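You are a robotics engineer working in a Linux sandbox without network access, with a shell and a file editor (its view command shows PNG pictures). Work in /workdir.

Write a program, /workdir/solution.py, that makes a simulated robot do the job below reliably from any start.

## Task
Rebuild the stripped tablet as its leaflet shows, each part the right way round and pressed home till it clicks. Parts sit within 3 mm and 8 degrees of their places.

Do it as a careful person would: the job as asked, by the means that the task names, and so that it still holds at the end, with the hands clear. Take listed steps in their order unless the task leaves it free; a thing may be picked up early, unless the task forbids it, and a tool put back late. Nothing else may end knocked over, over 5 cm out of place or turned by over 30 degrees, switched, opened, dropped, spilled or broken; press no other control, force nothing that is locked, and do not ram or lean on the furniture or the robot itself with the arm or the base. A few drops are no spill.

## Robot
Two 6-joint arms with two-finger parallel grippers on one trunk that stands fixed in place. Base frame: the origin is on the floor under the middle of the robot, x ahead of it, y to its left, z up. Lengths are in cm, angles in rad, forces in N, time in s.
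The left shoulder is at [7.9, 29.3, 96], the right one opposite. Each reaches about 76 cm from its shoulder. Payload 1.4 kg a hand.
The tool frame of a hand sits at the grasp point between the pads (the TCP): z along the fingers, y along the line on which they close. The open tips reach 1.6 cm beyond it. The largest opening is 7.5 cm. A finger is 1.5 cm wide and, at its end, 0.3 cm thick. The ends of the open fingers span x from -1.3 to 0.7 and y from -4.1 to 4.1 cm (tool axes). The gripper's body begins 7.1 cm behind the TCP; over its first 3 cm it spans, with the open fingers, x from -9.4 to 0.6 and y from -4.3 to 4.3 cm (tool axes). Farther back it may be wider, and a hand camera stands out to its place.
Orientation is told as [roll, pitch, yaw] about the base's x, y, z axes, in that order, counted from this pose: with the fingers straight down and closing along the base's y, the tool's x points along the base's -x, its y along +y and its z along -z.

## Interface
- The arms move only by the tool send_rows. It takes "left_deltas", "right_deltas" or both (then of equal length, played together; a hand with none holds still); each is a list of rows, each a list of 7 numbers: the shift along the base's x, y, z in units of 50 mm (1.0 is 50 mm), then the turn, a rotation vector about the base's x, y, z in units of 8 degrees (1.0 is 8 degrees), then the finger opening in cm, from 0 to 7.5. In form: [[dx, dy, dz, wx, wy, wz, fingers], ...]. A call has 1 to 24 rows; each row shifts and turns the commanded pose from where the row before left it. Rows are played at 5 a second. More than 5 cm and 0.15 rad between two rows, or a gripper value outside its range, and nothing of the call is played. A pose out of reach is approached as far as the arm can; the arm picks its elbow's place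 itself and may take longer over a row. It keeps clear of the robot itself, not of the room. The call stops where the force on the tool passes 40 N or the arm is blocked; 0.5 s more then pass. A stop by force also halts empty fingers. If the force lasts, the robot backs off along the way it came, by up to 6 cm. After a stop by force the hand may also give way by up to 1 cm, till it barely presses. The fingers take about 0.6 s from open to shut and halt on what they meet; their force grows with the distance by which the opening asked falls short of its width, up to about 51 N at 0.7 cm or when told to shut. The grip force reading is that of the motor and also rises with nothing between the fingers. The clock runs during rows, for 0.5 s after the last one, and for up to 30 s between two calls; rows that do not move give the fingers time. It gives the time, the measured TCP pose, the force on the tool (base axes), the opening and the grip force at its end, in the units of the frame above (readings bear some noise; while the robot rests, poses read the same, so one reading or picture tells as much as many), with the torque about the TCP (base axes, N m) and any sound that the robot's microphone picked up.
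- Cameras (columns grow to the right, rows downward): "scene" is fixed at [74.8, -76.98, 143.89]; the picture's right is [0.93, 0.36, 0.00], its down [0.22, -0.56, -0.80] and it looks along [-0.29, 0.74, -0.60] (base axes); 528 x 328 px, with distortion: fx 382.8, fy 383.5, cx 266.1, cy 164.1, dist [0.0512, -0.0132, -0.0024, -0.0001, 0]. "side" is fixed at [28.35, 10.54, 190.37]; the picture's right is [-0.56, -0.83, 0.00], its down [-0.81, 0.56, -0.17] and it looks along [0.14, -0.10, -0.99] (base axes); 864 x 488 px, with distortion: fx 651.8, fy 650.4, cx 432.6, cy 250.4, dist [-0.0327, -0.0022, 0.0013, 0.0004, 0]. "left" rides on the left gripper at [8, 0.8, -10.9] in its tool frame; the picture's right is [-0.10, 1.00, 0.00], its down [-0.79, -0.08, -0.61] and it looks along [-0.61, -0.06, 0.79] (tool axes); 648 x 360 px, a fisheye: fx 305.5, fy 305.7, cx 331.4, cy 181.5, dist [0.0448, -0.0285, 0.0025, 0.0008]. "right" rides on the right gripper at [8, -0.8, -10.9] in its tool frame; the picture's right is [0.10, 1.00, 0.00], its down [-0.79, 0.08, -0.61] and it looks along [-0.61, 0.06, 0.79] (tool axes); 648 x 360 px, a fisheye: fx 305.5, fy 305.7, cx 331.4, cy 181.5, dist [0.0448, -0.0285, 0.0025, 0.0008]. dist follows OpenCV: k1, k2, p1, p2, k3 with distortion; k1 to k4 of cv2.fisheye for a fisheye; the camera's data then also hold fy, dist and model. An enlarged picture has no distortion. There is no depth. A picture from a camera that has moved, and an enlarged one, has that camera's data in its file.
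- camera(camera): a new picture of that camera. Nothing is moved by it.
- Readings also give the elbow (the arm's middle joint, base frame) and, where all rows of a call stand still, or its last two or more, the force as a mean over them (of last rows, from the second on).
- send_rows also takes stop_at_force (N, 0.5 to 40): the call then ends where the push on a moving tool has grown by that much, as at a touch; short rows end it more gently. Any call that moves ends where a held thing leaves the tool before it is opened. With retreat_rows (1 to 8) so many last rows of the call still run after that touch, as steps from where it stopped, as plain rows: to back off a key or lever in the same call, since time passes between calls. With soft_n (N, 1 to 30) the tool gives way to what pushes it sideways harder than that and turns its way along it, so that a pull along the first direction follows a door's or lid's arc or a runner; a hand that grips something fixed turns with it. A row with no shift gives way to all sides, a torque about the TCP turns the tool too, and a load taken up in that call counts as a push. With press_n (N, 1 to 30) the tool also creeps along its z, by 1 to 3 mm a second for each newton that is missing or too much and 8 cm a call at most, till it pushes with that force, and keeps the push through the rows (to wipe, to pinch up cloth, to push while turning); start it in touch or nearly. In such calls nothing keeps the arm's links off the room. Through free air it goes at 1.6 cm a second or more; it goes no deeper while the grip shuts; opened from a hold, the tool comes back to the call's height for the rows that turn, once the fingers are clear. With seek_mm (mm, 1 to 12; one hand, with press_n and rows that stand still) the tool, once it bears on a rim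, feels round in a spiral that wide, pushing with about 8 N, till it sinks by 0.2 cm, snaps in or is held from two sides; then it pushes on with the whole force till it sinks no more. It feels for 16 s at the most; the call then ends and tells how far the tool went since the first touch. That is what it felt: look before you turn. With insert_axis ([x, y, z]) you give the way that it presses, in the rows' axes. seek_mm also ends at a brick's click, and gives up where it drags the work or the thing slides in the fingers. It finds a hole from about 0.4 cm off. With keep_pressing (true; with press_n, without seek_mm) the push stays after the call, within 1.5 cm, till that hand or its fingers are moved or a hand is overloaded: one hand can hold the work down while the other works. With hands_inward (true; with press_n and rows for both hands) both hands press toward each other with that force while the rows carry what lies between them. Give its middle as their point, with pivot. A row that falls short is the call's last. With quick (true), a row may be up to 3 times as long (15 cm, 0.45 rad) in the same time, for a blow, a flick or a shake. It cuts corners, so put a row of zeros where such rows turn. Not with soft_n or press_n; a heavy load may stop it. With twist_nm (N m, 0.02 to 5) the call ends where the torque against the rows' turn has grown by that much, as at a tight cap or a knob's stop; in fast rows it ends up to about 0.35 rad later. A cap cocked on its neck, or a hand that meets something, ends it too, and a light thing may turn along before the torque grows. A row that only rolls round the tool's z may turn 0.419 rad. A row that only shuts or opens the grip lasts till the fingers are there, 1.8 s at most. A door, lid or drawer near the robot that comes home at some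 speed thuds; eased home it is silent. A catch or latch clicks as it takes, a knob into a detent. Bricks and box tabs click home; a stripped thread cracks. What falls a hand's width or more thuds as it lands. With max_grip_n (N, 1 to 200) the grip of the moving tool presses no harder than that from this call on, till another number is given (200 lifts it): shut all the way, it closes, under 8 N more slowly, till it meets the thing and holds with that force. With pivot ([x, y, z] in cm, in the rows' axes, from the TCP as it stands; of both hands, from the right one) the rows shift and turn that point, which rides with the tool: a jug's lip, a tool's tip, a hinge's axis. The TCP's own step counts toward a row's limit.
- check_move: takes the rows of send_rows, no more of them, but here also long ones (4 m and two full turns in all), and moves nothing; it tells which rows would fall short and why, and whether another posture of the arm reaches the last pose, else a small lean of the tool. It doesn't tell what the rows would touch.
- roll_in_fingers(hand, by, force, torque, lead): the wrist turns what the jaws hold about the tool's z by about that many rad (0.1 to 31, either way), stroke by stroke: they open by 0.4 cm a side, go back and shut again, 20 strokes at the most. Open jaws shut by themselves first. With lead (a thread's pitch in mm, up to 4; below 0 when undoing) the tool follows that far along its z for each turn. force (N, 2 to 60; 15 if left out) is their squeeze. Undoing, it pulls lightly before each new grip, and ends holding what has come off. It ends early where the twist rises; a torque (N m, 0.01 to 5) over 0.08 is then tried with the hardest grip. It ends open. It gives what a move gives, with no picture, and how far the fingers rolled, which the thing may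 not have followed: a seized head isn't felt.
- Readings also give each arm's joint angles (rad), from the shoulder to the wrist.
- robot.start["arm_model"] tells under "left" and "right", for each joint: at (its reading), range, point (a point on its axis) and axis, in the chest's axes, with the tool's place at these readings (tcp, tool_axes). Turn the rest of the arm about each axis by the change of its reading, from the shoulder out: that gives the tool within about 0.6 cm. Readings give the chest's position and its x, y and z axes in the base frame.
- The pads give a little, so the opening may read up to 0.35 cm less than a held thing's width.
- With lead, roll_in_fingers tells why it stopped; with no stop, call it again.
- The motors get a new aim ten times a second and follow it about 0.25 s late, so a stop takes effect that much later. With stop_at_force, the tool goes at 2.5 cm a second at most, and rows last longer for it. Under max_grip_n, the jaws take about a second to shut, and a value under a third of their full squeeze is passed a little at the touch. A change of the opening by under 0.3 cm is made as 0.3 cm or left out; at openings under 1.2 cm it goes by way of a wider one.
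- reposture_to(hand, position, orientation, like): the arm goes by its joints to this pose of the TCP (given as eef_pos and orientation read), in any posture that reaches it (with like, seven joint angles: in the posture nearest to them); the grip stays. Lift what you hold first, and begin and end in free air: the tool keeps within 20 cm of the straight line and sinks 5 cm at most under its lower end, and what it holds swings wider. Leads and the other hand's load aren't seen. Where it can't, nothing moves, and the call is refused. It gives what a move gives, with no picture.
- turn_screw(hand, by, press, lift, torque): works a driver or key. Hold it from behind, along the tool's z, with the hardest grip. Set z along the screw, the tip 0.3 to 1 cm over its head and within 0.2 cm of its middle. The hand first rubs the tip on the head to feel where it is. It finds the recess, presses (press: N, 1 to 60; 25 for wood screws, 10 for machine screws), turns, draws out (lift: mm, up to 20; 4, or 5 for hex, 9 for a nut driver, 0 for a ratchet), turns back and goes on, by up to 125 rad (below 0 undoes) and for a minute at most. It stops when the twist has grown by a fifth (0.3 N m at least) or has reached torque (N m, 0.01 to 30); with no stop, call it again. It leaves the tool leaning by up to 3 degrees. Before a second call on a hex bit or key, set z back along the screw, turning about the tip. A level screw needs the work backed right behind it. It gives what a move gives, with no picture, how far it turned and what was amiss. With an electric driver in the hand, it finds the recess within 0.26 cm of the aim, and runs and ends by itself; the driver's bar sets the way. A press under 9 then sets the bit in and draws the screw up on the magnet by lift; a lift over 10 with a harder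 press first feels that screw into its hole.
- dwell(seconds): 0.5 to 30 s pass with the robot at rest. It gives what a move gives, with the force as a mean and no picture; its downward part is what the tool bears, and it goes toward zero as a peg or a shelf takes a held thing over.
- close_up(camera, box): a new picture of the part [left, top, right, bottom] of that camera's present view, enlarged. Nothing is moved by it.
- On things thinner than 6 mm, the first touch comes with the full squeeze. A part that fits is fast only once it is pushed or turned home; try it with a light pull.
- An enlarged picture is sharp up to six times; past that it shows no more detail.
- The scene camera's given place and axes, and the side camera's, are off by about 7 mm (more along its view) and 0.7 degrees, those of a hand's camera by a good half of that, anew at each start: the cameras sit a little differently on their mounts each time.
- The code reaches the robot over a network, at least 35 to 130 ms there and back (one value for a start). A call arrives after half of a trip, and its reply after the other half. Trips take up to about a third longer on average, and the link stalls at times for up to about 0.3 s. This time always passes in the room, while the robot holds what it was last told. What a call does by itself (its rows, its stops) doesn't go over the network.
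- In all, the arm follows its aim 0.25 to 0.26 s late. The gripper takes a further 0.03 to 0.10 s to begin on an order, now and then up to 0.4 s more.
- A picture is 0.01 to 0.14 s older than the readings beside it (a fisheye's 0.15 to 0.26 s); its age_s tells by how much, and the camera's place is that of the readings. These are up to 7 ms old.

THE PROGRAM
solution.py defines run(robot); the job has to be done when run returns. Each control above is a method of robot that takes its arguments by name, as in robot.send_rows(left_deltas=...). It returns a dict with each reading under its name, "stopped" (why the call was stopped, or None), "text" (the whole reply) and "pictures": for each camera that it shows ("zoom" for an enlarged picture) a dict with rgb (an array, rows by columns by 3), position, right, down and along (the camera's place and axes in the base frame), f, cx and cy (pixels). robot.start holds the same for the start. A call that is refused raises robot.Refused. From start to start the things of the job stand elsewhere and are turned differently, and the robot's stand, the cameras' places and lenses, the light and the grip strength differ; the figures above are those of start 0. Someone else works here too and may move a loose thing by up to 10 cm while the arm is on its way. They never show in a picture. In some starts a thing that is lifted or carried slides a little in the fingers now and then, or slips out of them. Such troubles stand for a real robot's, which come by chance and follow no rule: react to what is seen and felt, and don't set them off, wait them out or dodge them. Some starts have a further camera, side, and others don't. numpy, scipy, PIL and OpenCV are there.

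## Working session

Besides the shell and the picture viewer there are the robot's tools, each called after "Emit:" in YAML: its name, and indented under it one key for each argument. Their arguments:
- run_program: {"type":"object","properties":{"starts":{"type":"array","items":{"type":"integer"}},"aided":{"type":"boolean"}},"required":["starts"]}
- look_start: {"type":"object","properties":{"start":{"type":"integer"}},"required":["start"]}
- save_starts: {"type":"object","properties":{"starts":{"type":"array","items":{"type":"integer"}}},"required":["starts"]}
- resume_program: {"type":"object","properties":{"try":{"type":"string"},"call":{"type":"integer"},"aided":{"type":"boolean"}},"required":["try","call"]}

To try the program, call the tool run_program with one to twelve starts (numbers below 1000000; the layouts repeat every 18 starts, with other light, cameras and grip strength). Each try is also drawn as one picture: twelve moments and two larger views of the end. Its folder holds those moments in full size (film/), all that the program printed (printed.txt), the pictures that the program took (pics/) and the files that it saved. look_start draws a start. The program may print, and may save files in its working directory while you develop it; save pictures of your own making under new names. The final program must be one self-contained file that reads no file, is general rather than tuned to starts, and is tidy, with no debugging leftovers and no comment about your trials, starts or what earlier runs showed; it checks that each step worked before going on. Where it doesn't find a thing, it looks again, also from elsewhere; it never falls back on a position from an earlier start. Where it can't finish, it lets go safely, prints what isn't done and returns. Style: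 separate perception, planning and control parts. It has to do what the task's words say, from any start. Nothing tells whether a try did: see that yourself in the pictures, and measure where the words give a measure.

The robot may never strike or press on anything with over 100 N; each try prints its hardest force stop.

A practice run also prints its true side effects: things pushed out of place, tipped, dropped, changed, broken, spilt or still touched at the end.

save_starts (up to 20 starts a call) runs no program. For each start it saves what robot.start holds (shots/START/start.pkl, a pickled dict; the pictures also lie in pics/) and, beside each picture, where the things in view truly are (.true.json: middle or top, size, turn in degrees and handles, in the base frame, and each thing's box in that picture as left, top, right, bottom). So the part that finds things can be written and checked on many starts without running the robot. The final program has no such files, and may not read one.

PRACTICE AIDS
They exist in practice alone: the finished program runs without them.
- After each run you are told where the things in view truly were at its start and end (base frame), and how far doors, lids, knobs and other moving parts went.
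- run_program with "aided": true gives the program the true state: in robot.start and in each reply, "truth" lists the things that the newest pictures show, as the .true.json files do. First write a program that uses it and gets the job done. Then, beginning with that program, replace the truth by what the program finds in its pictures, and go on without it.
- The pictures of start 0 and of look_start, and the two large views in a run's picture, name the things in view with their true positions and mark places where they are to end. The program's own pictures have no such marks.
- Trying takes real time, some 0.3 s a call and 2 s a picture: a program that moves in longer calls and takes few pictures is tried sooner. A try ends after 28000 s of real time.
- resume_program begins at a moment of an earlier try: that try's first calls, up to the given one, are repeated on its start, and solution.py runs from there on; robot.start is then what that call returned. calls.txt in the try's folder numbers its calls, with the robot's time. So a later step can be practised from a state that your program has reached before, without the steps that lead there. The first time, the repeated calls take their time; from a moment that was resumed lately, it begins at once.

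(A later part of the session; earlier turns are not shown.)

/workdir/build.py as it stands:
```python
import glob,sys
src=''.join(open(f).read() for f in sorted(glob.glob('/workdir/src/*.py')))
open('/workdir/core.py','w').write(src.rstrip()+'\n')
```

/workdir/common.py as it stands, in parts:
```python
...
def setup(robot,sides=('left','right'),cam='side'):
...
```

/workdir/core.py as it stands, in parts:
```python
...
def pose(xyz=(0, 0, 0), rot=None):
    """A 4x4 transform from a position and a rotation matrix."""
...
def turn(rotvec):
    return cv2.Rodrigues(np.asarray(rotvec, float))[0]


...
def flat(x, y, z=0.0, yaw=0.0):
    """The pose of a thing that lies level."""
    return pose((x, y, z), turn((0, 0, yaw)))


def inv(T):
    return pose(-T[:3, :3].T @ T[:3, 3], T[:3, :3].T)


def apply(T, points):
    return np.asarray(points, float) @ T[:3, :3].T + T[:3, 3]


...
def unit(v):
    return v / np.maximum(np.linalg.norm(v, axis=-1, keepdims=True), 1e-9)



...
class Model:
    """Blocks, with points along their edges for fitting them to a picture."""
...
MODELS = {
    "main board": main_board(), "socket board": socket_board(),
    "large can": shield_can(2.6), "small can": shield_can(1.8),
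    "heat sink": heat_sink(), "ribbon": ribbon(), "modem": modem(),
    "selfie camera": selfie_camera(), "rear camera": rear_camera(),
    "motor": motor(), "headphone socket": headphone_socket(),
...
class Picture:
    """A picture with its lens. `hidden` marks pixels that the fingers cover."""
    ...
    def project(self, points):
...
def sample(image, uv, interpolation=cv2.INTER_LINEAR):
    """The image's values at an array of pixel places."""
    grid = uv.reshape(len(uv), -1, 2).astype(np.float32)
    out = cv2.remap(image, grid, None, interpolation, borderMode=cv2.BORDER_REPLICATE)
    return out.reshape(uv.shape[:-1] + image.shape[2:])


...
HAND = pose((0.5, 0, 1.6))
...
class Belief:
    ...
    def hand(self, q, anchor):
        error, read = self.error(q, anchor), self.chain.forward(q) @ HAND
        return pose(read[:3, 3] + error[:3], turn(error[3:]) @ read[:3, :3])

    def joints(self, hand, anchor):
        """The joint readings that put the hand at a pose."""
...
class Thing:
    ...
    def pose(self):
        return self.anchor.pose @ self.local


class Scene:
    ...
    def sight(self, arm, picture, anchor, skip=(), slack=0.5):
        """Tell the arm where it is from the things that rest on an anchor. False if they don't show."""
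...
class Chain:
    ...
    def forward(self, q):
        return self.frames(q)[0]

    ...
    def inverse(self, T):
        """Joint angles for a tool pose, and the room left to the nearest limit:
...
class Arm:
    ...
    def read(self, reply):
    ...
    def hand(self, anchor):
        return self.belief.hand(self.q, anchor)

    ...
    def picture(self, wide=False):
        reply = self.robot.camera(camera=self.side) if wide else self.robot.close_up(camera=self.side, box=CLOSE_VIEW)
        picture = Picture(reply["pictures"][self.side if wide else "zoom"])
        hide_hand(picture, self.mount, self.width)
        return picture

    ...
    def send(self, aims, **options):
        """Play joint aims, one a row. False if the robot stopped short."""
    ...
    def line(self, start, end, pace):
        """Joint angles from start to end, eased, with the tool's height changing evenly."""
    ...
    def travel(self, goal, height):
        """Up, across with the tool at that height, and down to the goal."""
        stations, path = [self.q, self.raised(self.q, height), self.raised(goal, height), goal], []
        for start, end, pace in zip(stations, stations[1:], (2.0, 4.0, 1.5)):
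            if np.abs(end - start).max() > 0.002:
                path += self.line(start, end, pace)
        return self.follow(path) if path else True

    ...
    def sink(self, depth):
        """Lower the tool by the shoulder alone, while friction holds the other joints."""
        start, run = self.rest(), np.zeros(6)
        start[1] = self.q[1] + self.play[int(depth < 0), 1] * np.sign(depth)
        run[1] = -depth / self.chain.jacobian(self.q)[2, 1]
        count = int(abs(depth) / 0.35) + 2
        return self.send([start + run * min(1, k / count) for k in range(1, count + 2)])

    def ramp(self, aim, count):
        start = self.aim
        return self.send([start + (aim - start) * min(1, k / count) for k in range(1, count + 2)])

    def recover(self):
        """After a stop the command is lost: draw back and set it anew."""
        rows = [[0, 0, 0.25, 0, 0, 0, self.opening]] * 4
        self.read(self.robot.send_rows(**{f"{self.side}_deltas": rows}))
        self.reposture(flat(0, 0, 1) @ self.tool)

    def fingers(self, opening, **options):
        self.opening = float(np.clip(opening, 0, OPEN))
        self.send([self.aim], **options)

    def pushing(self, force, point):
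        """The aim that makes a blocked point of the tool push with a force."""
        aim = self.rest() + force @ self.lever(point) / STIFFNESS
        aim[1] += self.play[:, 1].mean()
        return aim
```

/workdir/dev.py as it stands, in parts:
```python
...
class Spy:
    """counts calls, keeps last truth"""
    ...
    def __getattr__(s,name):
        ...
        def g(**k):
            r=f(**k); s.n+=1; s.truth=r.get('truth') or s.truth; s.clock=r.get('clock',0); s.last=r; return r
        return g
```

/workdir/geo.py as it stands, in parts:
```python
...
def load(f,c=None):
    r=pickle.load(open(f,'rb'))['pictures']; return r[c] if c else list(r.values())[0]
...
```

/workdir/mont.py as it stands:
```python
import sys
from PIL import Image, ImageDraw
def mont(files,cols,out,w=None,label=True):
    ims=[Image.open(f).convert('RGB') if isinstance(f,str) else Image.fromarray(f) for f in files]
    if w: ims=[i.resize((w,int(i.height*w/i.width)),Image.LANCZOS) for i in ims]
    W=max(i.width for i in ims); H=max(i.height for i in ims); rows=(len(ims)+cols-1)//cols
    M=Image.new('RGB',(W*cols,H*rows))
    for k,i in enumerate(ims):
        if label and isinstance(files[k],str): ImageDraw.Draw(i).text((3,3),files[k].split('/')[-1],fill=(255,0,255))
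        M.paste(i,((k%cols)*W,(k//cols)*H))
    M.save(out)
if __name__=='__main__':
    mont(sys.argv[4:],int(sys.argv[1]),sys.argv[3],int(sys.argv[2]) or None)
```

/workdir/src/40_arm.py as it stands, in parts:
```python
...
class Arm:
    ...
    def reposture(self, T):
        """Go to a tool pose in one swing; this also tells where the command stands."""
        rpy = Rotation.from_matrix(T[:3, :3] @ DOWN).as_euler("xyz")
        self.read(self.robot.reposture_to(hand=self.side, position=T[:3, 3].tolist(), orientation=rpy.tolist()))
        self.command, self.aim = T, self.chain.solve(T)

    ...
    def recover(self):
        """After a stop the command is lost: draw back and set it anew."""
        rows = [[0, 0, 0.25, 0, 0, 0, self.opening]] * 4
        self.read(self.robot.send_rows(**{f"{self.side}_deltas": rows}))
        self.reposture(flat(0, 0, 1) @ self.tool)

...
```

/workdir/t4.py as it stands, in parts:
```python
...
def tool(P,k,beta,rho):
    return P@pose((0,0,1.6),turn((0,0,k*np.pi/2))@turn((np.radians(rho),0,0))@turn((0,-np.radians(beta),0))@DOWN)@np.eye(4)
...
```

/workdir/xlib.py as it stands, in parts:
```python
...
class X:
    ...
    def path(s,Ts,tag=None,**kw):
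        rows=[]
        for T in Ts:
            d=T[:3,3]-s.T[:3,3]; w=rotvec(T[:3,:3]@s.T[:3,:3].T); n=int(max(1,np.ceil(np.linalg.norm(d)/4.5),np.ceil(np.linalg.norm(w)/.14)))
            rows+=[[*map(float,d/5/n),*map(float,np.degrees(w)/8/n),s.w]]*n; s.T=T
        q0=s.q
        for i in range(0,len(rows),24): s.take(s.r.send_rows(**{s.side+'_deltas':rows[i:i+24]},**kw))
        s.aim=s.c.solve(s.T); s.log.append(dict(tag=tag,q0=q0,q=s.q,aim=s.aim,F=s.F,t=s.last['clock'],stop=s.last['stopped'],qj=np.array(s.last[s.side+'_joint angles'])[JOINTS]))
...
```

Emit:
run_program:
  starts: [3]

```text
start 3: the program ran to its end; ended at 25 s after 25 calls; force stops 0; side effects: none; picture: runs/014_start3/film.png
truly, at the start (base frame, cm): tablet main board middle [41.5, -26.3, 75.6], turned -87.0 degrees; tablet socket board middle [42.1, -36.1, 75.7], turned -87.0 degrees; large shield can middle [34.8, -23.3, 75.5], turned -87.0 degrees; small shield can middle [35.1, -28.5, 75.5], turned -87.0 degrees; copper heat sink middle [35.5, -35.2, 75.5], turned -87.0 degrees; tablet ribbon middle [52.7, -40.1, 75.6], turned -87.0 degrees; rear camera middle [36.6, 33.0, 75.8], turned -91.0 degrees; selfie camera middle [36.5, 28.8, 75.7], turned -91.0 degrees; modem middle [36.0, -42.1, 75.6], turned -87.0 degrees; headphone socket middle [36.4, 24.4, 75.7], turned -91.0 degrees; vibration motor middle [42.5, -42.0, 75.6], turned -87.0 degrees; antenna middle [36.3, 19.2, 75.7], turned -91.0 degrees; antenna middle [42.1, 20.6, 75.7], turned -91.0 degrees; tablet speaker middle [42.3, 31.0, 75.8], turned -91.0 degrees; tablet speaker middle [42.2, 26.0, 75.8], turned -91.0 degrees; tablet battery middle [41.1, -1.8, 75.0], turned 21.0 degrees
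truly, at the end (base frame, cm): tablet main board middle [41.5, -26.3, 75.6], turned -87.0 degrees; tablet socket board middle [42.1, -36.1, 75.7], turned -87.0 degrees; large shield can middle [34.8, -23.3, 75.5], turned -87.0 degrees; small shield can middle [35.1, -28.5, 75.5], turned -87.0 degrees; copper heat sink middle [35.5, -35.2, 75.5], turned -87.0 degrees; tablet ribbon middle [52.7, -40.1, 75.6], turned -87.0 degrees; rear camera middle [36.6, 33.0, 75.8], turned -91.0 degrees; selfie camera middle [36.5, 28.8, 75.7], turned -91.0 degrees; modem middle [36.0, -42.1, 75.6], turned -87.0 degrees; headphone socket middle [36.4, 24.4, 75.7], turned -91.0 degrees; antenna middle [36.3, 19.2, 75.7], turned -91.0 degrees; antenna middle [42.1, 20.6, 75.7], turned -91.0 degrees; tablet speaker middle [42.3, 31.0, 75.8], turned -91.0 degrees; tablet speaker middle [42.2, 26.0, 75.8], turned -91.0 degrees; tablet battery middle [41.1, -1.8, 75.0], turned 21.0 degrees; tablet battery middle [36.4, -13.7, 74.8], turned 111.0 degrees
left mount [ 0.118  0.044 -0.301]
   #1 sight 0.67 1548
12.177458906337868
   #2 sight 0.58 937
   #3 sight 0.67 1033
8.849405073504322
   #4 sight 0.74 1359
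   #5 sight 0.70 1130
-2.750379175614288
-4.177167613742341
```

```bash
cd /workdir; cat > an10.py <<'E'
from vt import *
out=pickle.load(open('runs/014_start3/out.pkl','rb')); ims=[]
for i,(tag,P,d,cam) in enumerate(out):
    im=np.ascontiguousarray(d['rgb']); cv2.putText(im,f'{i} {P}',(3,14),0,.5,(255,255,0)); ims.append(im); print(i,im.shape,d['f'],cam[:3,3].round(1))
mont(ims,3,'v/a.png',520)
E
python an10.py
```

```text
0 (648, 648, 3) 1755.9 [-10.1 -10.1   6.2]
1 (648, 648, 3) 1790.6 [-10.1 -10.1   6.2]
2 (648, 648, 3) 1751.7 [-10.1 -10.1   6.2]
3 (648, 648, 3) 1758.0 [-10.1 -10.1   6.2]
4 (648, 648, 3) 1667.1 [ -2.9 -10.9   6.8]
5 (648, 648, 3) 1726.7 [ -2.9 -10.9   6.8]
6 (648, 648, 3) 1760.2 [ -2.9 -10.9   6.7]
```

View /workdir/v/a.png

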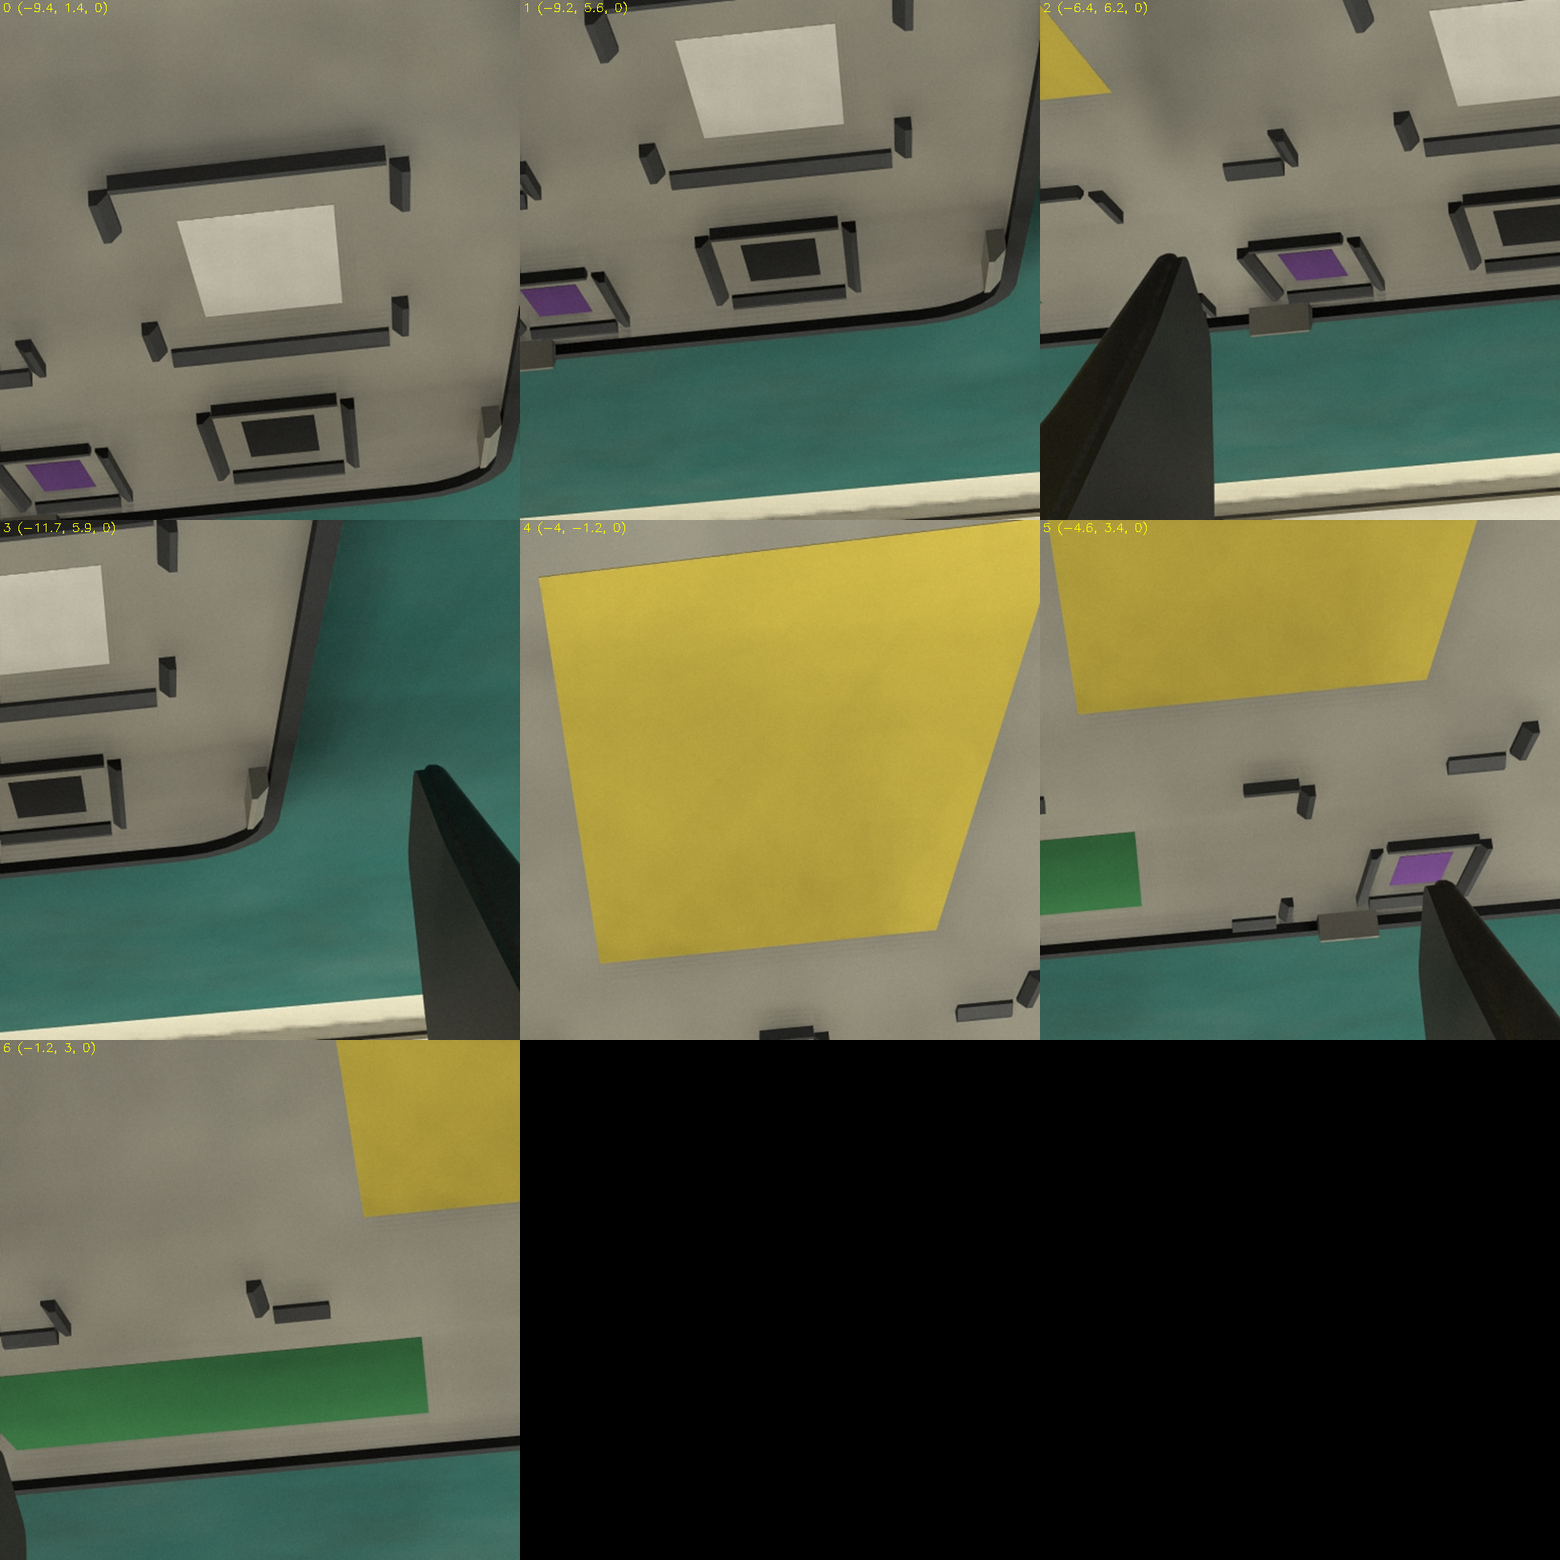

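```bash
cd /workdir; cat > an11.py <<'E'
from vt import *
out=pickle.load(open('runs/014_start3/out.pkl','rb')); ims=[]
def refine(i):
    tag,P,d,cam=out[i]; p=Picture(d)
    m=Model([b for b in MODELS['shell'].blocks[2:] if b.z1==0])
    return p,cam
def section(i,y,x0,label,span=.5,z0=-.1,z1=.45):
    tag,P,d,cam=out[i]; p=Picture(d); s=400
    X,Z=np.meshgrid(np.arange(x0-span/2-.1,x0+span/2+.1,1/s),np.arange(z1,z0,-1/s))
    uv=p.project(apply(inv(cam),np.stack([X,X*0+y,Z],-1))); im=np.clip(sample(p.rgb,uv,cv2.INTER_CUBIC)*2.2,0,255).astype(np.uint8).copy()
    for t in np.arange(-.3,.31,.1):
        u=int((t+span/2+.1)*s); cv2.line(im,(u,0),(u,im.shape[0]),(255,0,0) if abs(t)<.01 else (0,200,255),1) if abs(t)<.01 else cv2.line(im,(u,im.shape[0]-25),(u,im.shape[0]),(0,200,255))
    for t in np.arange(0,z1,.1):
        v=int((z1-t)*s); cv2.line(im,(0,v),(im.shape[1] if t==0 else 25,v),(0,200,255))
    cv2.putText(im,label,(3,14),0,.45,(255,255,0)); ims.append(im)
section(0,-.1,-9.4+1.1,'modem +x near'); section(0,-.1,-9.4-1.1,'modem -x near'); section(0,2.3,-8.3,'modem +x far'); section(0,2.3,-10.5,'modem -x far')
section(0,4.65,-8.5,'rear +x'); section(0,4.65,-9.9,'rear -x'); section(3,5.4,-11.7,'clip'); section(6,2.4,-1.2,'batt +x')
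mont(ims,4,'v/a.png',None)
E
python an11.py
```

```text
(no output)
```

View /workdir/v/a.png

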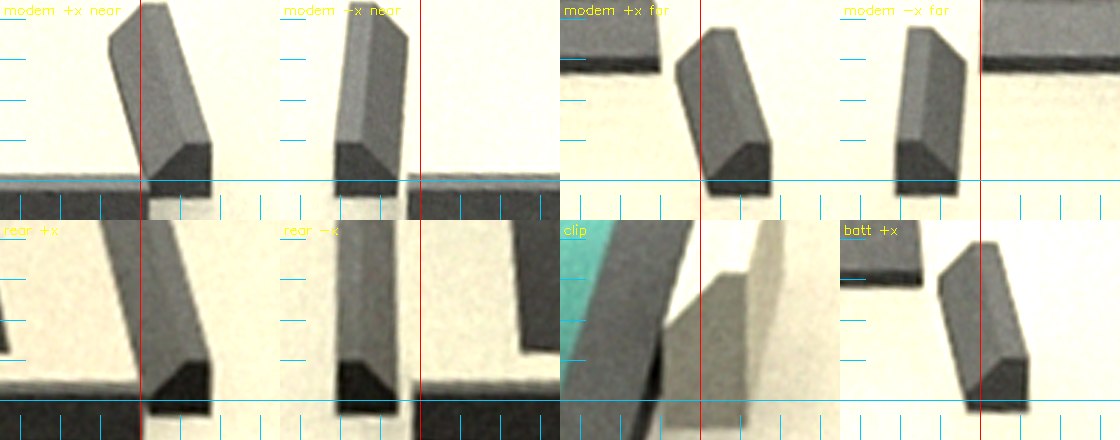

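```bash
cd /workdir
cat > solution.py <<'E'
import sys; sys.path.insert(0,'/workdir')
from common import *
def up(T,h): return flat(0,0,h)@T
def run(robot):
    robot=Spy(robot); S,arms,A=setup(robot,('right',)); sh=A['shell']; a=arms['right']; core.TRACE=lambda *x:None
    a.fingers(0); point=(sh.pose@flat(0,4.5))[:3,3]
    T=pose(point,turn((0,0,.45))@turn((0,-np.radians(33),0))@DOWN); print(point,a.chain.inverse(T@inv(HAND)))
    def land():
        a.travel(a.belief.joints(up(T,1.2),sh),78); S.sight(a,a.picture(),sh); a.sink(a.hand(sh)[2,3]-point[2]+.4); return a.q.copy(),a.hand(sh)[:3,3]
    def rep(tag):
        S.sight(a,a.picture(),sh); print(tag,'F',a.force,'dq',a.q-q0,'moved',a.hand(sh)[:3,3]-p0,'cart %.1f'%np.linalg.norm(a.command[:3,3]-a.tool[:3,3]),'t %.1f'%robot.clock)
    def raw(n,**k):
        r=robot.send_rows(right_deltas=[[0,0,0,0,0,0,0]]*n,**k); a.read(r); print('   ',[l for l in r['text'].splitlines() if not l.startswith(('left','right_j','right_el','chest','right_or','right_w','right_g'))])
    q0,p0=land(); rep('touch')
    raw(24,press_n=30,insert_axis=[0,0,-1],keep_pressing=True) if 0 else None
    for i in range(3):
        try: raw(20,press_n=30,keep_pressing=True); rep('press_n')
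        except robot.Refused as e: print(e)
    a.recover()
    q0,p0=land(); aims=[a.pushing(np.array([0,0,-F]),point) for F in range(0,50)]
    a.ramp(aims[12],3); rep('12')
    raw(20,press_n=30,keep_pressing=True); rep('12+press_n'); raw(20,press_n=30,keep_pressing=True); rep('12+press_n'); a.recover()
    q0,p0=land(); aims=[a.pushing(np.array([0,0,-F]),point) for F in range(0,50)]
    for F in (12,14,16,18,20,22,24):
        ok=a.ramp(aims[F],1); rep(F)
        if not ok: break
    q0,p0=land(); aims=[a.pushing(np.array([0,0,-F]),point) for F in range(0,50)]
    a.ramp(aims[12],3); rep('12'); t=robot.clock
    print(a.send([aims[20],aims[28],aims[28],aims[20],aims[12]])); rep('28 short')
E
```

```text
(no output)
```

Emit:
run_program:
  starts: [2]

```text
start 2: the program ran to its end; ended at 61 s after 62 calls; force stops 0; side effects: tb frame is still touched; picture: runs/015_start2/film.png
truly, at the start (base frame, cm): tablet main board middle [58.3, -27.3, 75.6], turned -102.0 degrees; tablet socket board middle [56.3, -36.9, 75.7], turned -102.0 degrees; large shield can middle [52.7, -22.6, 75.5], turned -102.0 degrees; small shield can middle [51.6, -27.7, 75.5], turned -102.0 degrees; copper heat sink middle [50.3, -34.3, 75.5], turned -102.0 degrees; tablet ribbon middle [65.5, -43.6, 75.6], turned -102.0 degrees; rear camera middle [48.1, 37.8, 75.8], turned -107.0 degrees; selfie camera middle [46.9, 33.8, 75.7], turned -107.0 degrees; modem middle [48.9, -41.0, 75.6], turned -102.0 degrees; headphone socket middle [45.7, 29.6, 75.7], turned -107.0 degrees; vibration motor middle [55.2, -42.7, 75.6], turned -102.0 degrees; antenna middle [44.2, 24.6, 75.7], turned -107.0 degrees; antenna middle [50.1, 24.5, 75.7], turned -107.0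 degrees; tablet speaker middle [53.1, 34.4, 75.8], turned -107.0 degrees; tablet speaker middle [51.7, 29.6, 75.8], turned -107.0 degrees; tablet battery middle [44.4, -16.7, 74.5], turned -90.0 degrees
truly, at the end (base frame, cm): tablet main board middle [58.3, -27.3, 75.6], turned -102.0 degrees; tablet socket board middle [56.3, -36.9, 75.7], turned -102.0 degrees; large shield can middle [52.7, -22.6, 75.5], turned -102.0 degrees; small shield can middle [51.6, -27.7, 75.5], turned -102.0 degrees; copper heat sink middle [50.3, -34.3, 75.5], turned -102.0 degrees; tablet ribbon middle [65.5, -43.6, 75.6], turned -102.0 degrees; rear camera middle [48.1, 37.8, 75.8], turned -107.0 degrees; selfie camera middle [46.9, 33.8, 75.7], turned -107.0 degrees; modem middle [48.9, -41.0, 75.6], turned -102.0 degrees; headphone socket middle [45.7, 29.6, 75.7], turned -107.0 degrees; vibration motor middle [55.2, -42.7, 75.6], turned -102.0 degrees; antenna middle [44.2, 24.6, 75.7], turned -107.0 degrees; antenna middle [50.1, 24.5, 75.7], turned -107.0 degrees; tablet speaker middle [53.1, 34.4, 75.8], turned -107.0 degrees; tablet speaker middle [51.7, 29.6, 75.8], turned -107.0 degrees; tablet battery middle [44.4, -16.7, 74.5], turned -90.0 degrees
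 0.0
STOP stopped in row 1 (right hand): the arm was blocked (hand on something outside); the commanded pose is now the measured one
STOP stopped in row 1 (right hand): the arm was blocked (hand on something outside); the commanded pose is now the measured one
12 F [-21.9 -10.1  15.2] dq [-0.     0.002 -0.005  0.003  0.    -0.   ] moved [ 0.436 -0.035  0.058] cart 1.0 t 0.0
    ['clock: 39.2', 'right_eef_pos: [60.9, -3.9, 75.55]', 'right_ft_force: [-22.3, -9.8, 15.8]', "right joints allow a turn about the tool's z of: [2.269, -1.92]", 'stops so far: 7', 'stopped in row 1 (right hand): the arm was blocked (hand on something outside); the commanded pose is now the measured one']
12+press_n F [-22.3  -9.8  15.8] dq [-0.     0.002 -0.004  0.002  0.    -0.   ] moved [ 0.436 -0.035  0.058] cart 1.0 t 0.0
    ['clock: 40.6', 'right_eef_pos: [60.9, -3.9, 75.55]', 'right_ft_force: [-22.1, -10.7, 16.9]', "right joints allow a turn about the tool's z of: [2.269, -1.92]", 'stops so far: 8', 'stopped in row 1 (right hand): the arm was blocked (hand on something outside); the commanded pose is now the measured one']
12+press_n F [-22.1 -10.7  16.9] dq [-0.     0.002 -0.004  0.002  0.    -0.   ] moved [ 0.437 -0.035  0.058] cart 1.0 t 0.0
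STOP stopped in row 1 (right hand): the arm was blocked (hand on something outside); the commanded pose is now the measured one
STOP stopped in row 1 (right hand): the arm was blocked (hand on something outside); the commanded pose is now the measured one
STOP stopped in row 1 (right hand): the arm was blocked (hand on something outside); the commanded pose is now the measured one
12 F [-22.6 -10.1  16.2] dq [ 0.    -0.002  0.003 -0.002  0.     0.   ] moved [-0.004 -0.003  0.004] cart 1.0 t 0.0
STOP stopped in row 1 (right hand): the arm was blocked (hand on something outside); the commanded pose is now the measured one
STOP stopped in row 1 (right hand): the arm was blocked (hand on something outside); the commanded pose is now the measured one
STOP stopped in row 1 (right hand): the arm was blocked (hand on something outside); the commanded pose is now the measured one
12 F [-22.1 -10.7  16.7] dq [-0.     0.    -0.001  0.    -0.     0.   ] moved [ 0.    -0.     0.002] cart 1.0 t 0.0
STOP stopped in row 1 (right hand): the arm was blocked (hand on something outside); the commanded pose is now the measured one
False
28 short F [-27.1 -11.9  17.3] dq [-0.     0.02  -0.012  0.02  -0.    -0.   ] moved [-0.596 -0.272 -0.995] cart 2.1 t 0.0
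```

```bash
cd /workdir; cut -c1-420 runs/015_start2/printed.txt | head -24
```

```text
right mount [-0.648  0.195  0.567]
   #1 sight 0.85 1304
[63.607 -1.89  74.55 ] (array([0.454, 1.519, 0.24 , 0.807, 1.573, 0.004]), np.float64(-0.7057562657136955))
touch F [-0.8 -0.2 24.6] dq [0. 0. 0. 0. 0. 0.] moved [0. 0. 0.] cart 9.7 t 0.0
    ['clock: 21.0', 'right_eef_pos: [60.79, -3.99, 75.64]', 'right_ft_force: [-16.7, -7.0, 18.9]', 'right_mean force: [-12.21, -5.52, 21.67]', 'right_still pressing with: 30', 'right hand out of reach, approached as far as the arm can: row 3 (row 3: the arm is stretched; short by 0.0 cm and 0.0 rad)', "right joints allow a turn about the tool's z of: [0.698, -0.524]"]
press_n F [-16.7  -7.   18.9] dq [ 0.     0.015  0.171  0.015  0.    -0.001] moved [-6.173 -2.856 -5.437] cart 2.1 t 0.0
    ['clock: 22.2', 'right_eef_pos: [59.37, -4.63, 73.3]', 'right_ft_force: [-7.6, -3.4, 13.4]', 'right_mean force: [-12.08, -5.8, 16.56]', 'right_still pressing with: 30', 'right hand out of reach, approached as far as the arm can: row 2 (row 2: the arm is stretched; short by 0.0 cm and 0.0 rad)', "right joints allow a turn about the tool's z of: [0.698, -0.524]"]
press_n F [-7.6 -3.4 13.4] dq [ 0.     0.084  0.105  0.085  0.    -0.   ] moved [-7.603 -3.462 -7.933] cart 2.0 t 0.0
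    ['clock: 23.6', 'right_eef_pos: [61.94, -3.39, 75.66]', 'right_ft_force: [-2.4, -2.9, 6.5]', 'right_still pressing with: 30', 'right hand out of reach, approached as far as the arm can: row 1 (row 1: the arm is stretched; short by 0.0 cm and 0.0 rad)', "right joints allow a turn about the tool's z of: [0.0, -1.92]"]
press_n F [-2.4 -2.9  6.5] dq [ 0.     0.093  0.026  0.03   0.001 -0.   ] moved [-4.956 -2.405 -5.424] cart 2.3 t 0.0
STOP stopped in row 1 (right hand): the arm was blocked (hand on something outside); the commanded pose is now the measured one
STOP stopped in row 1 (right hand): the arm was blocked (hand on something outside); the commanded pose is now the measured one
12 F [-21.9 -10.1  15.2] dq [-0.     0.002 -0.005  0.003  0.    -0.   ] moved [ 0.436 -0.035  0.058] cart 1.0 t 0.0
    ['clock: 39.2', 'right_eef_pos: [60.9, -3.9, 75.55]', 'right_ft_force: [-22.3, -9.8, 15.8]', "right joints allow a turn about the tool's z of: [2.269, -1.92]", 'stops so far: 7', 'stopped in row 1 (right hand): the arm was blocked (hand on something outside); the commanded pose is now the measured one']
12+press_n F [-22.3  -9.8  15.8] dq [-0.     0.002 -0.004  0.002  0.    -0.   ] moved [ 0.436 -0.035  0.058] cart 1.0 t 0.0
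    ['clock: 40.6', 'right_eef_pos: [60.9, -3.9, 75.55]', 'right_ft_force: [-22.1, -10.7, 16.9]', "right joints allow a turn about the tool's z of: [2.269, -1.92]", 'stops so far: 8', 'stopped in row 1 (right hand): the arm was blocked (hand on something outside); the commanded pose is now the measured one']
12+press_n F [-22.1 -10.7  16.9] dq [-0.     0.002 -0.004  0.002  0.    -0.   ] moved [ 0.437 -0.035  0.058] cart 1.0 t 0.0
STOP stopped in row 1 (right hand): the arm was blocked (hand on something outside); the commanded pose is now the measured one
STOP stopped in row 1 (right hand): the arm was blocked (hand on something outside); the commanded pose is now the measured one
STOP stopped in row 1 (right hand): the arm was blocked (hand on something outside); the commanded pose is now the measured one
12 F [-22.6 -10.1  16.2] dq [ 0.    -0.002  0.003 -0.002  0.     0.   ] moved [-0.004 -0.003  0.004] cart 1.0 t 0.0
STOP stopped in row 1 (right hand): the arm was blocked (hand on something outside); the commanded pose is now the measured one
STOP stopped in row 1 (right hand): the arm was blocked (hand on something outside); the commanded pose is now the measured one
STOP stopped in row 1 (right hand): the arm was blocked (hand on something outside); the commanded pose is now the measured one
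```

```bash
cd /workdir; python - <<'E'
s=open('src/40_arm.py').read()
s=s.replace('''        rows = [[0, 0, 0.25, 0, 0, 0, self.opening]] * 4
''','''        away = unit(unit(self.chain.points[1] - self.tool[:3, 3]) * 0.6 + (0, 0, 1))
        rows = [[*(0.25 * away).tolist(), 0, 0, 0, self.opening]] * 4
''').replace("self.reposture(flat(0, 0, 1) @ self.tool)","self.reposture(pose(away) @ self.tool)")
open('src/40_arm.py','w').write(s)
s=open('solution.py').read()
s=s.replace("point=(sh.pose@flat(0,4.5))[:3,3]","point=(sh.pose@flat(3,4.2))[:3,3]").replace("np.radians(33)","np.radians(38)").replace("print(point,a.chain.inverse(T@inv(HAND)))","print(point,a.chain.inverse(a.chain.forward(a.belief.joints(T,sh))))")
s=s.replace("print('   ',[l for l in r['text'].splitlines() if not l.startswith(('left','right_j','right_el','chest','right_or','right_w','right_g'))])","print('   ',[l[:70] for l in r['text'].splitlines() if not l.startswith(('left','right_j','right j','right_el','chest','right_or','right_w','right_g','right_ee','right_ft'))])")
open('solution.py','w').write(s)
s=open('dev.py').read().replace("r.get('clock',0)","float(r['text'].split('clock:')[1].split()[0]) if 'clock:' in r['text'] else s.clock"); open('dev.py','w').write(s)
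E
python build.py
```

```text
(no output)
```

Emit:
run_program:
  starts: [2]

```text
start 2: the program ran to its end; ended at 57 s after 48 calls; force stops 1, the hardest at 40 N; side effects: none; picture: runs/016_start2/film.png
truly, at the start (base frame, cm): tablet main board middle [58.3, -27.3, 75.6], turned -102.0 degrees; tablet socket board middle [56.3, -36.9, 75.7], turned -102.0 degrees; large shield can middle [52.7, -22.6, 75.5], turned -102.0 degrees; small shield can middle [51.6, -27.7, 75.5], turned -102.0 degrees; copper heat sink middle [50.3, -34.3, 75.5], turned -102.0 degrees; tablet ribbon middle [65.5, -43.6, 75.6], turned -102.0 degrees; rear camera middle [48.1, 37.8, 75.8], turned -107.0 degrees; selfie camera middle [46.9, 33.8, 75.7], turned -107.0 degrees; modem middle [48.9, -41.0, 75.6], turned -102.0 degrees; headphone socket middle [45.7, 29.6, 75.7], turned -107.0 degrees; vibration motor middle [55.2, -42.7, 75.6], turned -102.0 degrees; antenna middle [44.2, 24.6, 75.7], turned -107.0 degrees; antenna middle [50.1, 24.5, 75.7], turned -107.0 degrees; tablet speaker middle [53.1, 34.4, 75.8], turned -107.0 degrees; tablet speaker middle [51.7, 29.6, 75.8], turned -107.0 degrees; tablet battery middle [44.4, -16.7, 74.5], turned -90.0 degrees
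truly, at the end (base frame, cm): tablet main board middle [58.3, -27.3, 75.6], turned -102.0 degrees; tablet socket board middle [56.3, -36.9, 75.7], turned -102.0 degrees; large shield can middle [52.7, -22.6, 75.5], turned -102.0 degrees; small shield can middle [51.6, -27.7, 75.5], turned -102.0 degrees; copper heat sink middle [50.3, -34.3, 75.5], turned -102.0 degrees; tablet ribbon middle [65.5, -43.6, 75.6], turned -102.0 degrees; rear camera middle [48.1, 37.8, 75.8], turned -107.0 degrees; selfie camera middle [46.9, 33.8, 75.7], turned -107.0 degrees; modem middle [48.9, -41.0, 75.6], turned -102.0 degrees; headphone socket middle [45.7, 29.6, 75.7], turned -107.0 degrees; vibration motor middle [55.2, -42.7, 75.6], turned -102.0 degrees; antenna middle [44.2, 24.6, 75.7], turned -107.0 degrees; antenna middle [50.1, 24.5, 75.7], turned -107.0 degrees; tablet speaker middle [53.1, 34.4, 75.8], turned -107.0 degrees; tablet speaker middle [51.7, 29.6, 75.8], turned -107.0 degrees; tablet battery middle [44.4, -16.7, 74.5], turned -90.0 degrees
right mount [-0.647  0.195  0.566]
   #1 sight 0.84 1240
[63.313 -4.891 74.55 ] (array([ 0.39 ,  1.217,  0.83 ,  0.447,  1.483, -0.075]), np.float64(2.226828489770803))
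touch F [ 0.9  0.1 -0.3] dq [0. 0. 0. 0. 0. 0.] moved [0. 0. 0.] cart 1.8 t 17.8
    ['clock: 20.6', 'right_mean force: [-3.13, -1.18, 0.22]', 'right_still pressing with: 30', 'right hand out of reach, approached as far as the arm can: row 8 (row ']
press_n F [-1.5 -0.9  0. ] dq [ 0.001  0.29  -0.56   0.19   0.     0.001] moved [4.051 1.725 0.201] cart 4.1 t 20.6
    ['clock: 21.9', 'right_still pressing with: 30', 'right hand out of reach, approached as far as the arm can: row 1 (row ']
press_n F [-1.3 -1.3  3.5] dq [ 0.001  0.289 -0.568  0.192  0.001  0.002] moved [2.223 0.519 0.13 ] cart 4.2 t 21.9
    ['clock: 23.2', 'right_still pressing with: 30', 'right hand out of reach, approached as far as the arm can: row 1 (row ']
press_n F [-0.6 -0.9  1.2] dq [ 0.002  0.315 -0.569  0.203  0.001  0.002] moved [ 1.461  0.279 -1.626] cart 4.4 t 23.2
12 F [-4.6 -1.7 14.4] dq [ 0.    -0.005  0.068 -0.018  0.005 -0.002] moved [-1.113 -0.514 -1.906] cart 10.4 t 32.0
    ['clock: 34.0', 'right_mean force: [-6.29, -2.84, 15.12]', 'right_still pressing with: 30', 'right hand out of reach, approached as far as the arm can: row 4 (row ']
12+press_n F [-4.9 -3.1 16.9] dq [ 0.     0.176 -0.225  0.169  0.005 -0.001] moved [-2.247 -0.929 -4.603] cart 7.6 t 34.0
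    ['clock: 35.2', 'right_still pressing with: 30', 'right hand out of reach, approached as far as the arm can: row 1 (row ']
12+press_n F [-4.6 -2.3 19.1] dq [ 0.     0.141 -0.22   0.105  0.005 -0.001] moved [-0.159 -0.164 -2.041] cart 10.9 t 35.2
STOP stopped in row 3 (right hand): the force on the tool passed its limit at 40 N (the readings are from after the stop); the commanded pose is now the measured one
12 F [3.1 1.4 0.1] dq [ 0.    -0.219  0.384 -0.104  0.    -0.   ] moved [-3.139 -1.149  0.973] cart 1.5 t 45.6
12 F [-5.  -2.7 12.3] dq [ 0.     0.012  0.039 -0.005  0.004 -0.002] moved [-1.047 -0.478 -2.049] cart 9.8 t 52.4
STOP stopped in row 5 (right hand): the arm was blocked (hand on something outside); the commanded pose is now the measured one
False
28 short F [3.5 1.7 0. ] dq [ 0.    -0.203  0.391 -0.078  0.001 -0.002] moved [-4.285 -1.6   -0.382] cart 1.2 t 56.7
```

```bash
cd /workdir; cut -c1-250 runs/016_start2/printed.txt | head -16
```

```text
right mount [-0.647  0.195  0.566]
   #1 sight 0.84 1240
[63.313 -4.891 74.55 ] (array([ 0.39 ,  1.217,  0.83 ,  0.447,  1.483, -0.075]), np.float64(2.226828489770803))
touch F [ 0.9  0.1 -0.3] dq [0. 0. 0. 0. 0. 0.] moved [0. 0. 0.] cart 1.8 t 17.8
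    ['clock: 20.6', 'right_mean force: [-3.13, -1.18, 0.22]', 'right_still pressing with: 30', 'right hand out of reach, approached as far as the arm can: row 8 (row ']
press_n F [-1.5 -0.9  0. ] dq [ 0.001  0.29  -0.56   0.19   0.     0.001] moved [4.051 1.725 0.201] cart 4.1 t 20.6
    ['clock: 21.9', 'right_still pressing with: 30', 'right hand out of reach, approached as far as the arm can: row 1 (row ']
press_n F [-1.3 -1.3  3.5] dq [ 0.001  0.289 -0.568  0.192  0.001  0.002] moved [2.223 0.519 0.13 ] cart 4.2 t 21.9
    ['clock: 23.2', 'right_still pressing with: 30', 'right hand out of reach, approached as far as the arm can: row 1 (row ']
press_n F [-0.6 -0.9  1.2] dq [ 0.002  0.315 -0.569  0.203  0.001  0.002] moved [ 1.461  0.279 -1.626] cart 4.4 t 23.2
12 F [-4.6 -1.7 14.4] dq [ 0.    -0.005  0.068 -0.018  0.005 -0.002] moved [-1.113 -0.514 -1.906] cart 10.4 t 32.0
    ['clock: 34.0', 'right_mean force: [-6.29, -2.84, 15.12]', 'right_still pressing with: 30', 'right hand out of reach, approached as far as the arm can: row 4 (row ']
12+press_n F [-4.9 -3.1 16.9] dq [ 0.     0.176 -0.225  0.169  0.005 -0.001] moved [-2.247 -0.929 -4.603] cart 7.6 t 34.0
    ['clock: 35.2', 'right_still pressing with: 30', 'right hand out of reach, approached as far as the arm can: row 1 (row ']
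12+press_n F [-4.6 -2.3 19.1] dq [ 0.     0.141 -0.22   0.105  0.005 -0.001] moved [-0.159 -0.164 -2.041] cart 10.9 t 35.2
STOP stopped in row 3 (right hand): the force on the tool passed its limit at 40 N (the readings are from after the stop); the commanded pose is now the measured one
```

```bash
cd /workdir; ls runs/016_start2/pics | tr '\n' ' '; python - <<'E'
from vt import *
import glob
fs=sorted(glob.glob('runs/016_start2/pics/*zoom*.png')); print(len(fs))
mont([np.array(Image.open(f).convert('RGB')) for f in fs[2:4]+fs[4:5]+fs[8:10]+fs[-3:-2]],3,'v/a.png',400)
E
```

```text
000_left.json 000_left.png 000_right.json 000_right.png 000_scene.json 000_scene.png 000_side.json 000_side.png 005_zoom.json 005_zoom.png 007_zoom.json 007_zoom.png 009_zoom.json 009_zoom.png 013_zoom.json 013_zoom.png 016_zoom.json 016_zoom.png 018_zoom.json 018_zoom.png 020_zoom.json 020_zoom.png 023_zoom.json 023_zoom.png 027_zoom.json 027_zoom.png 031_zoom.json 031_zoom.png 033_zoom.json 033_zoom.png 035_zoom.json 035_zoom.png 040_zoom.json 040_zoom.png 046_zoom.json 046_zoom.png 049_zoom.json 049_zoom.png 052_zoom.json 052_zoom.png 057_zoom.json 057_zoom.png 17
```

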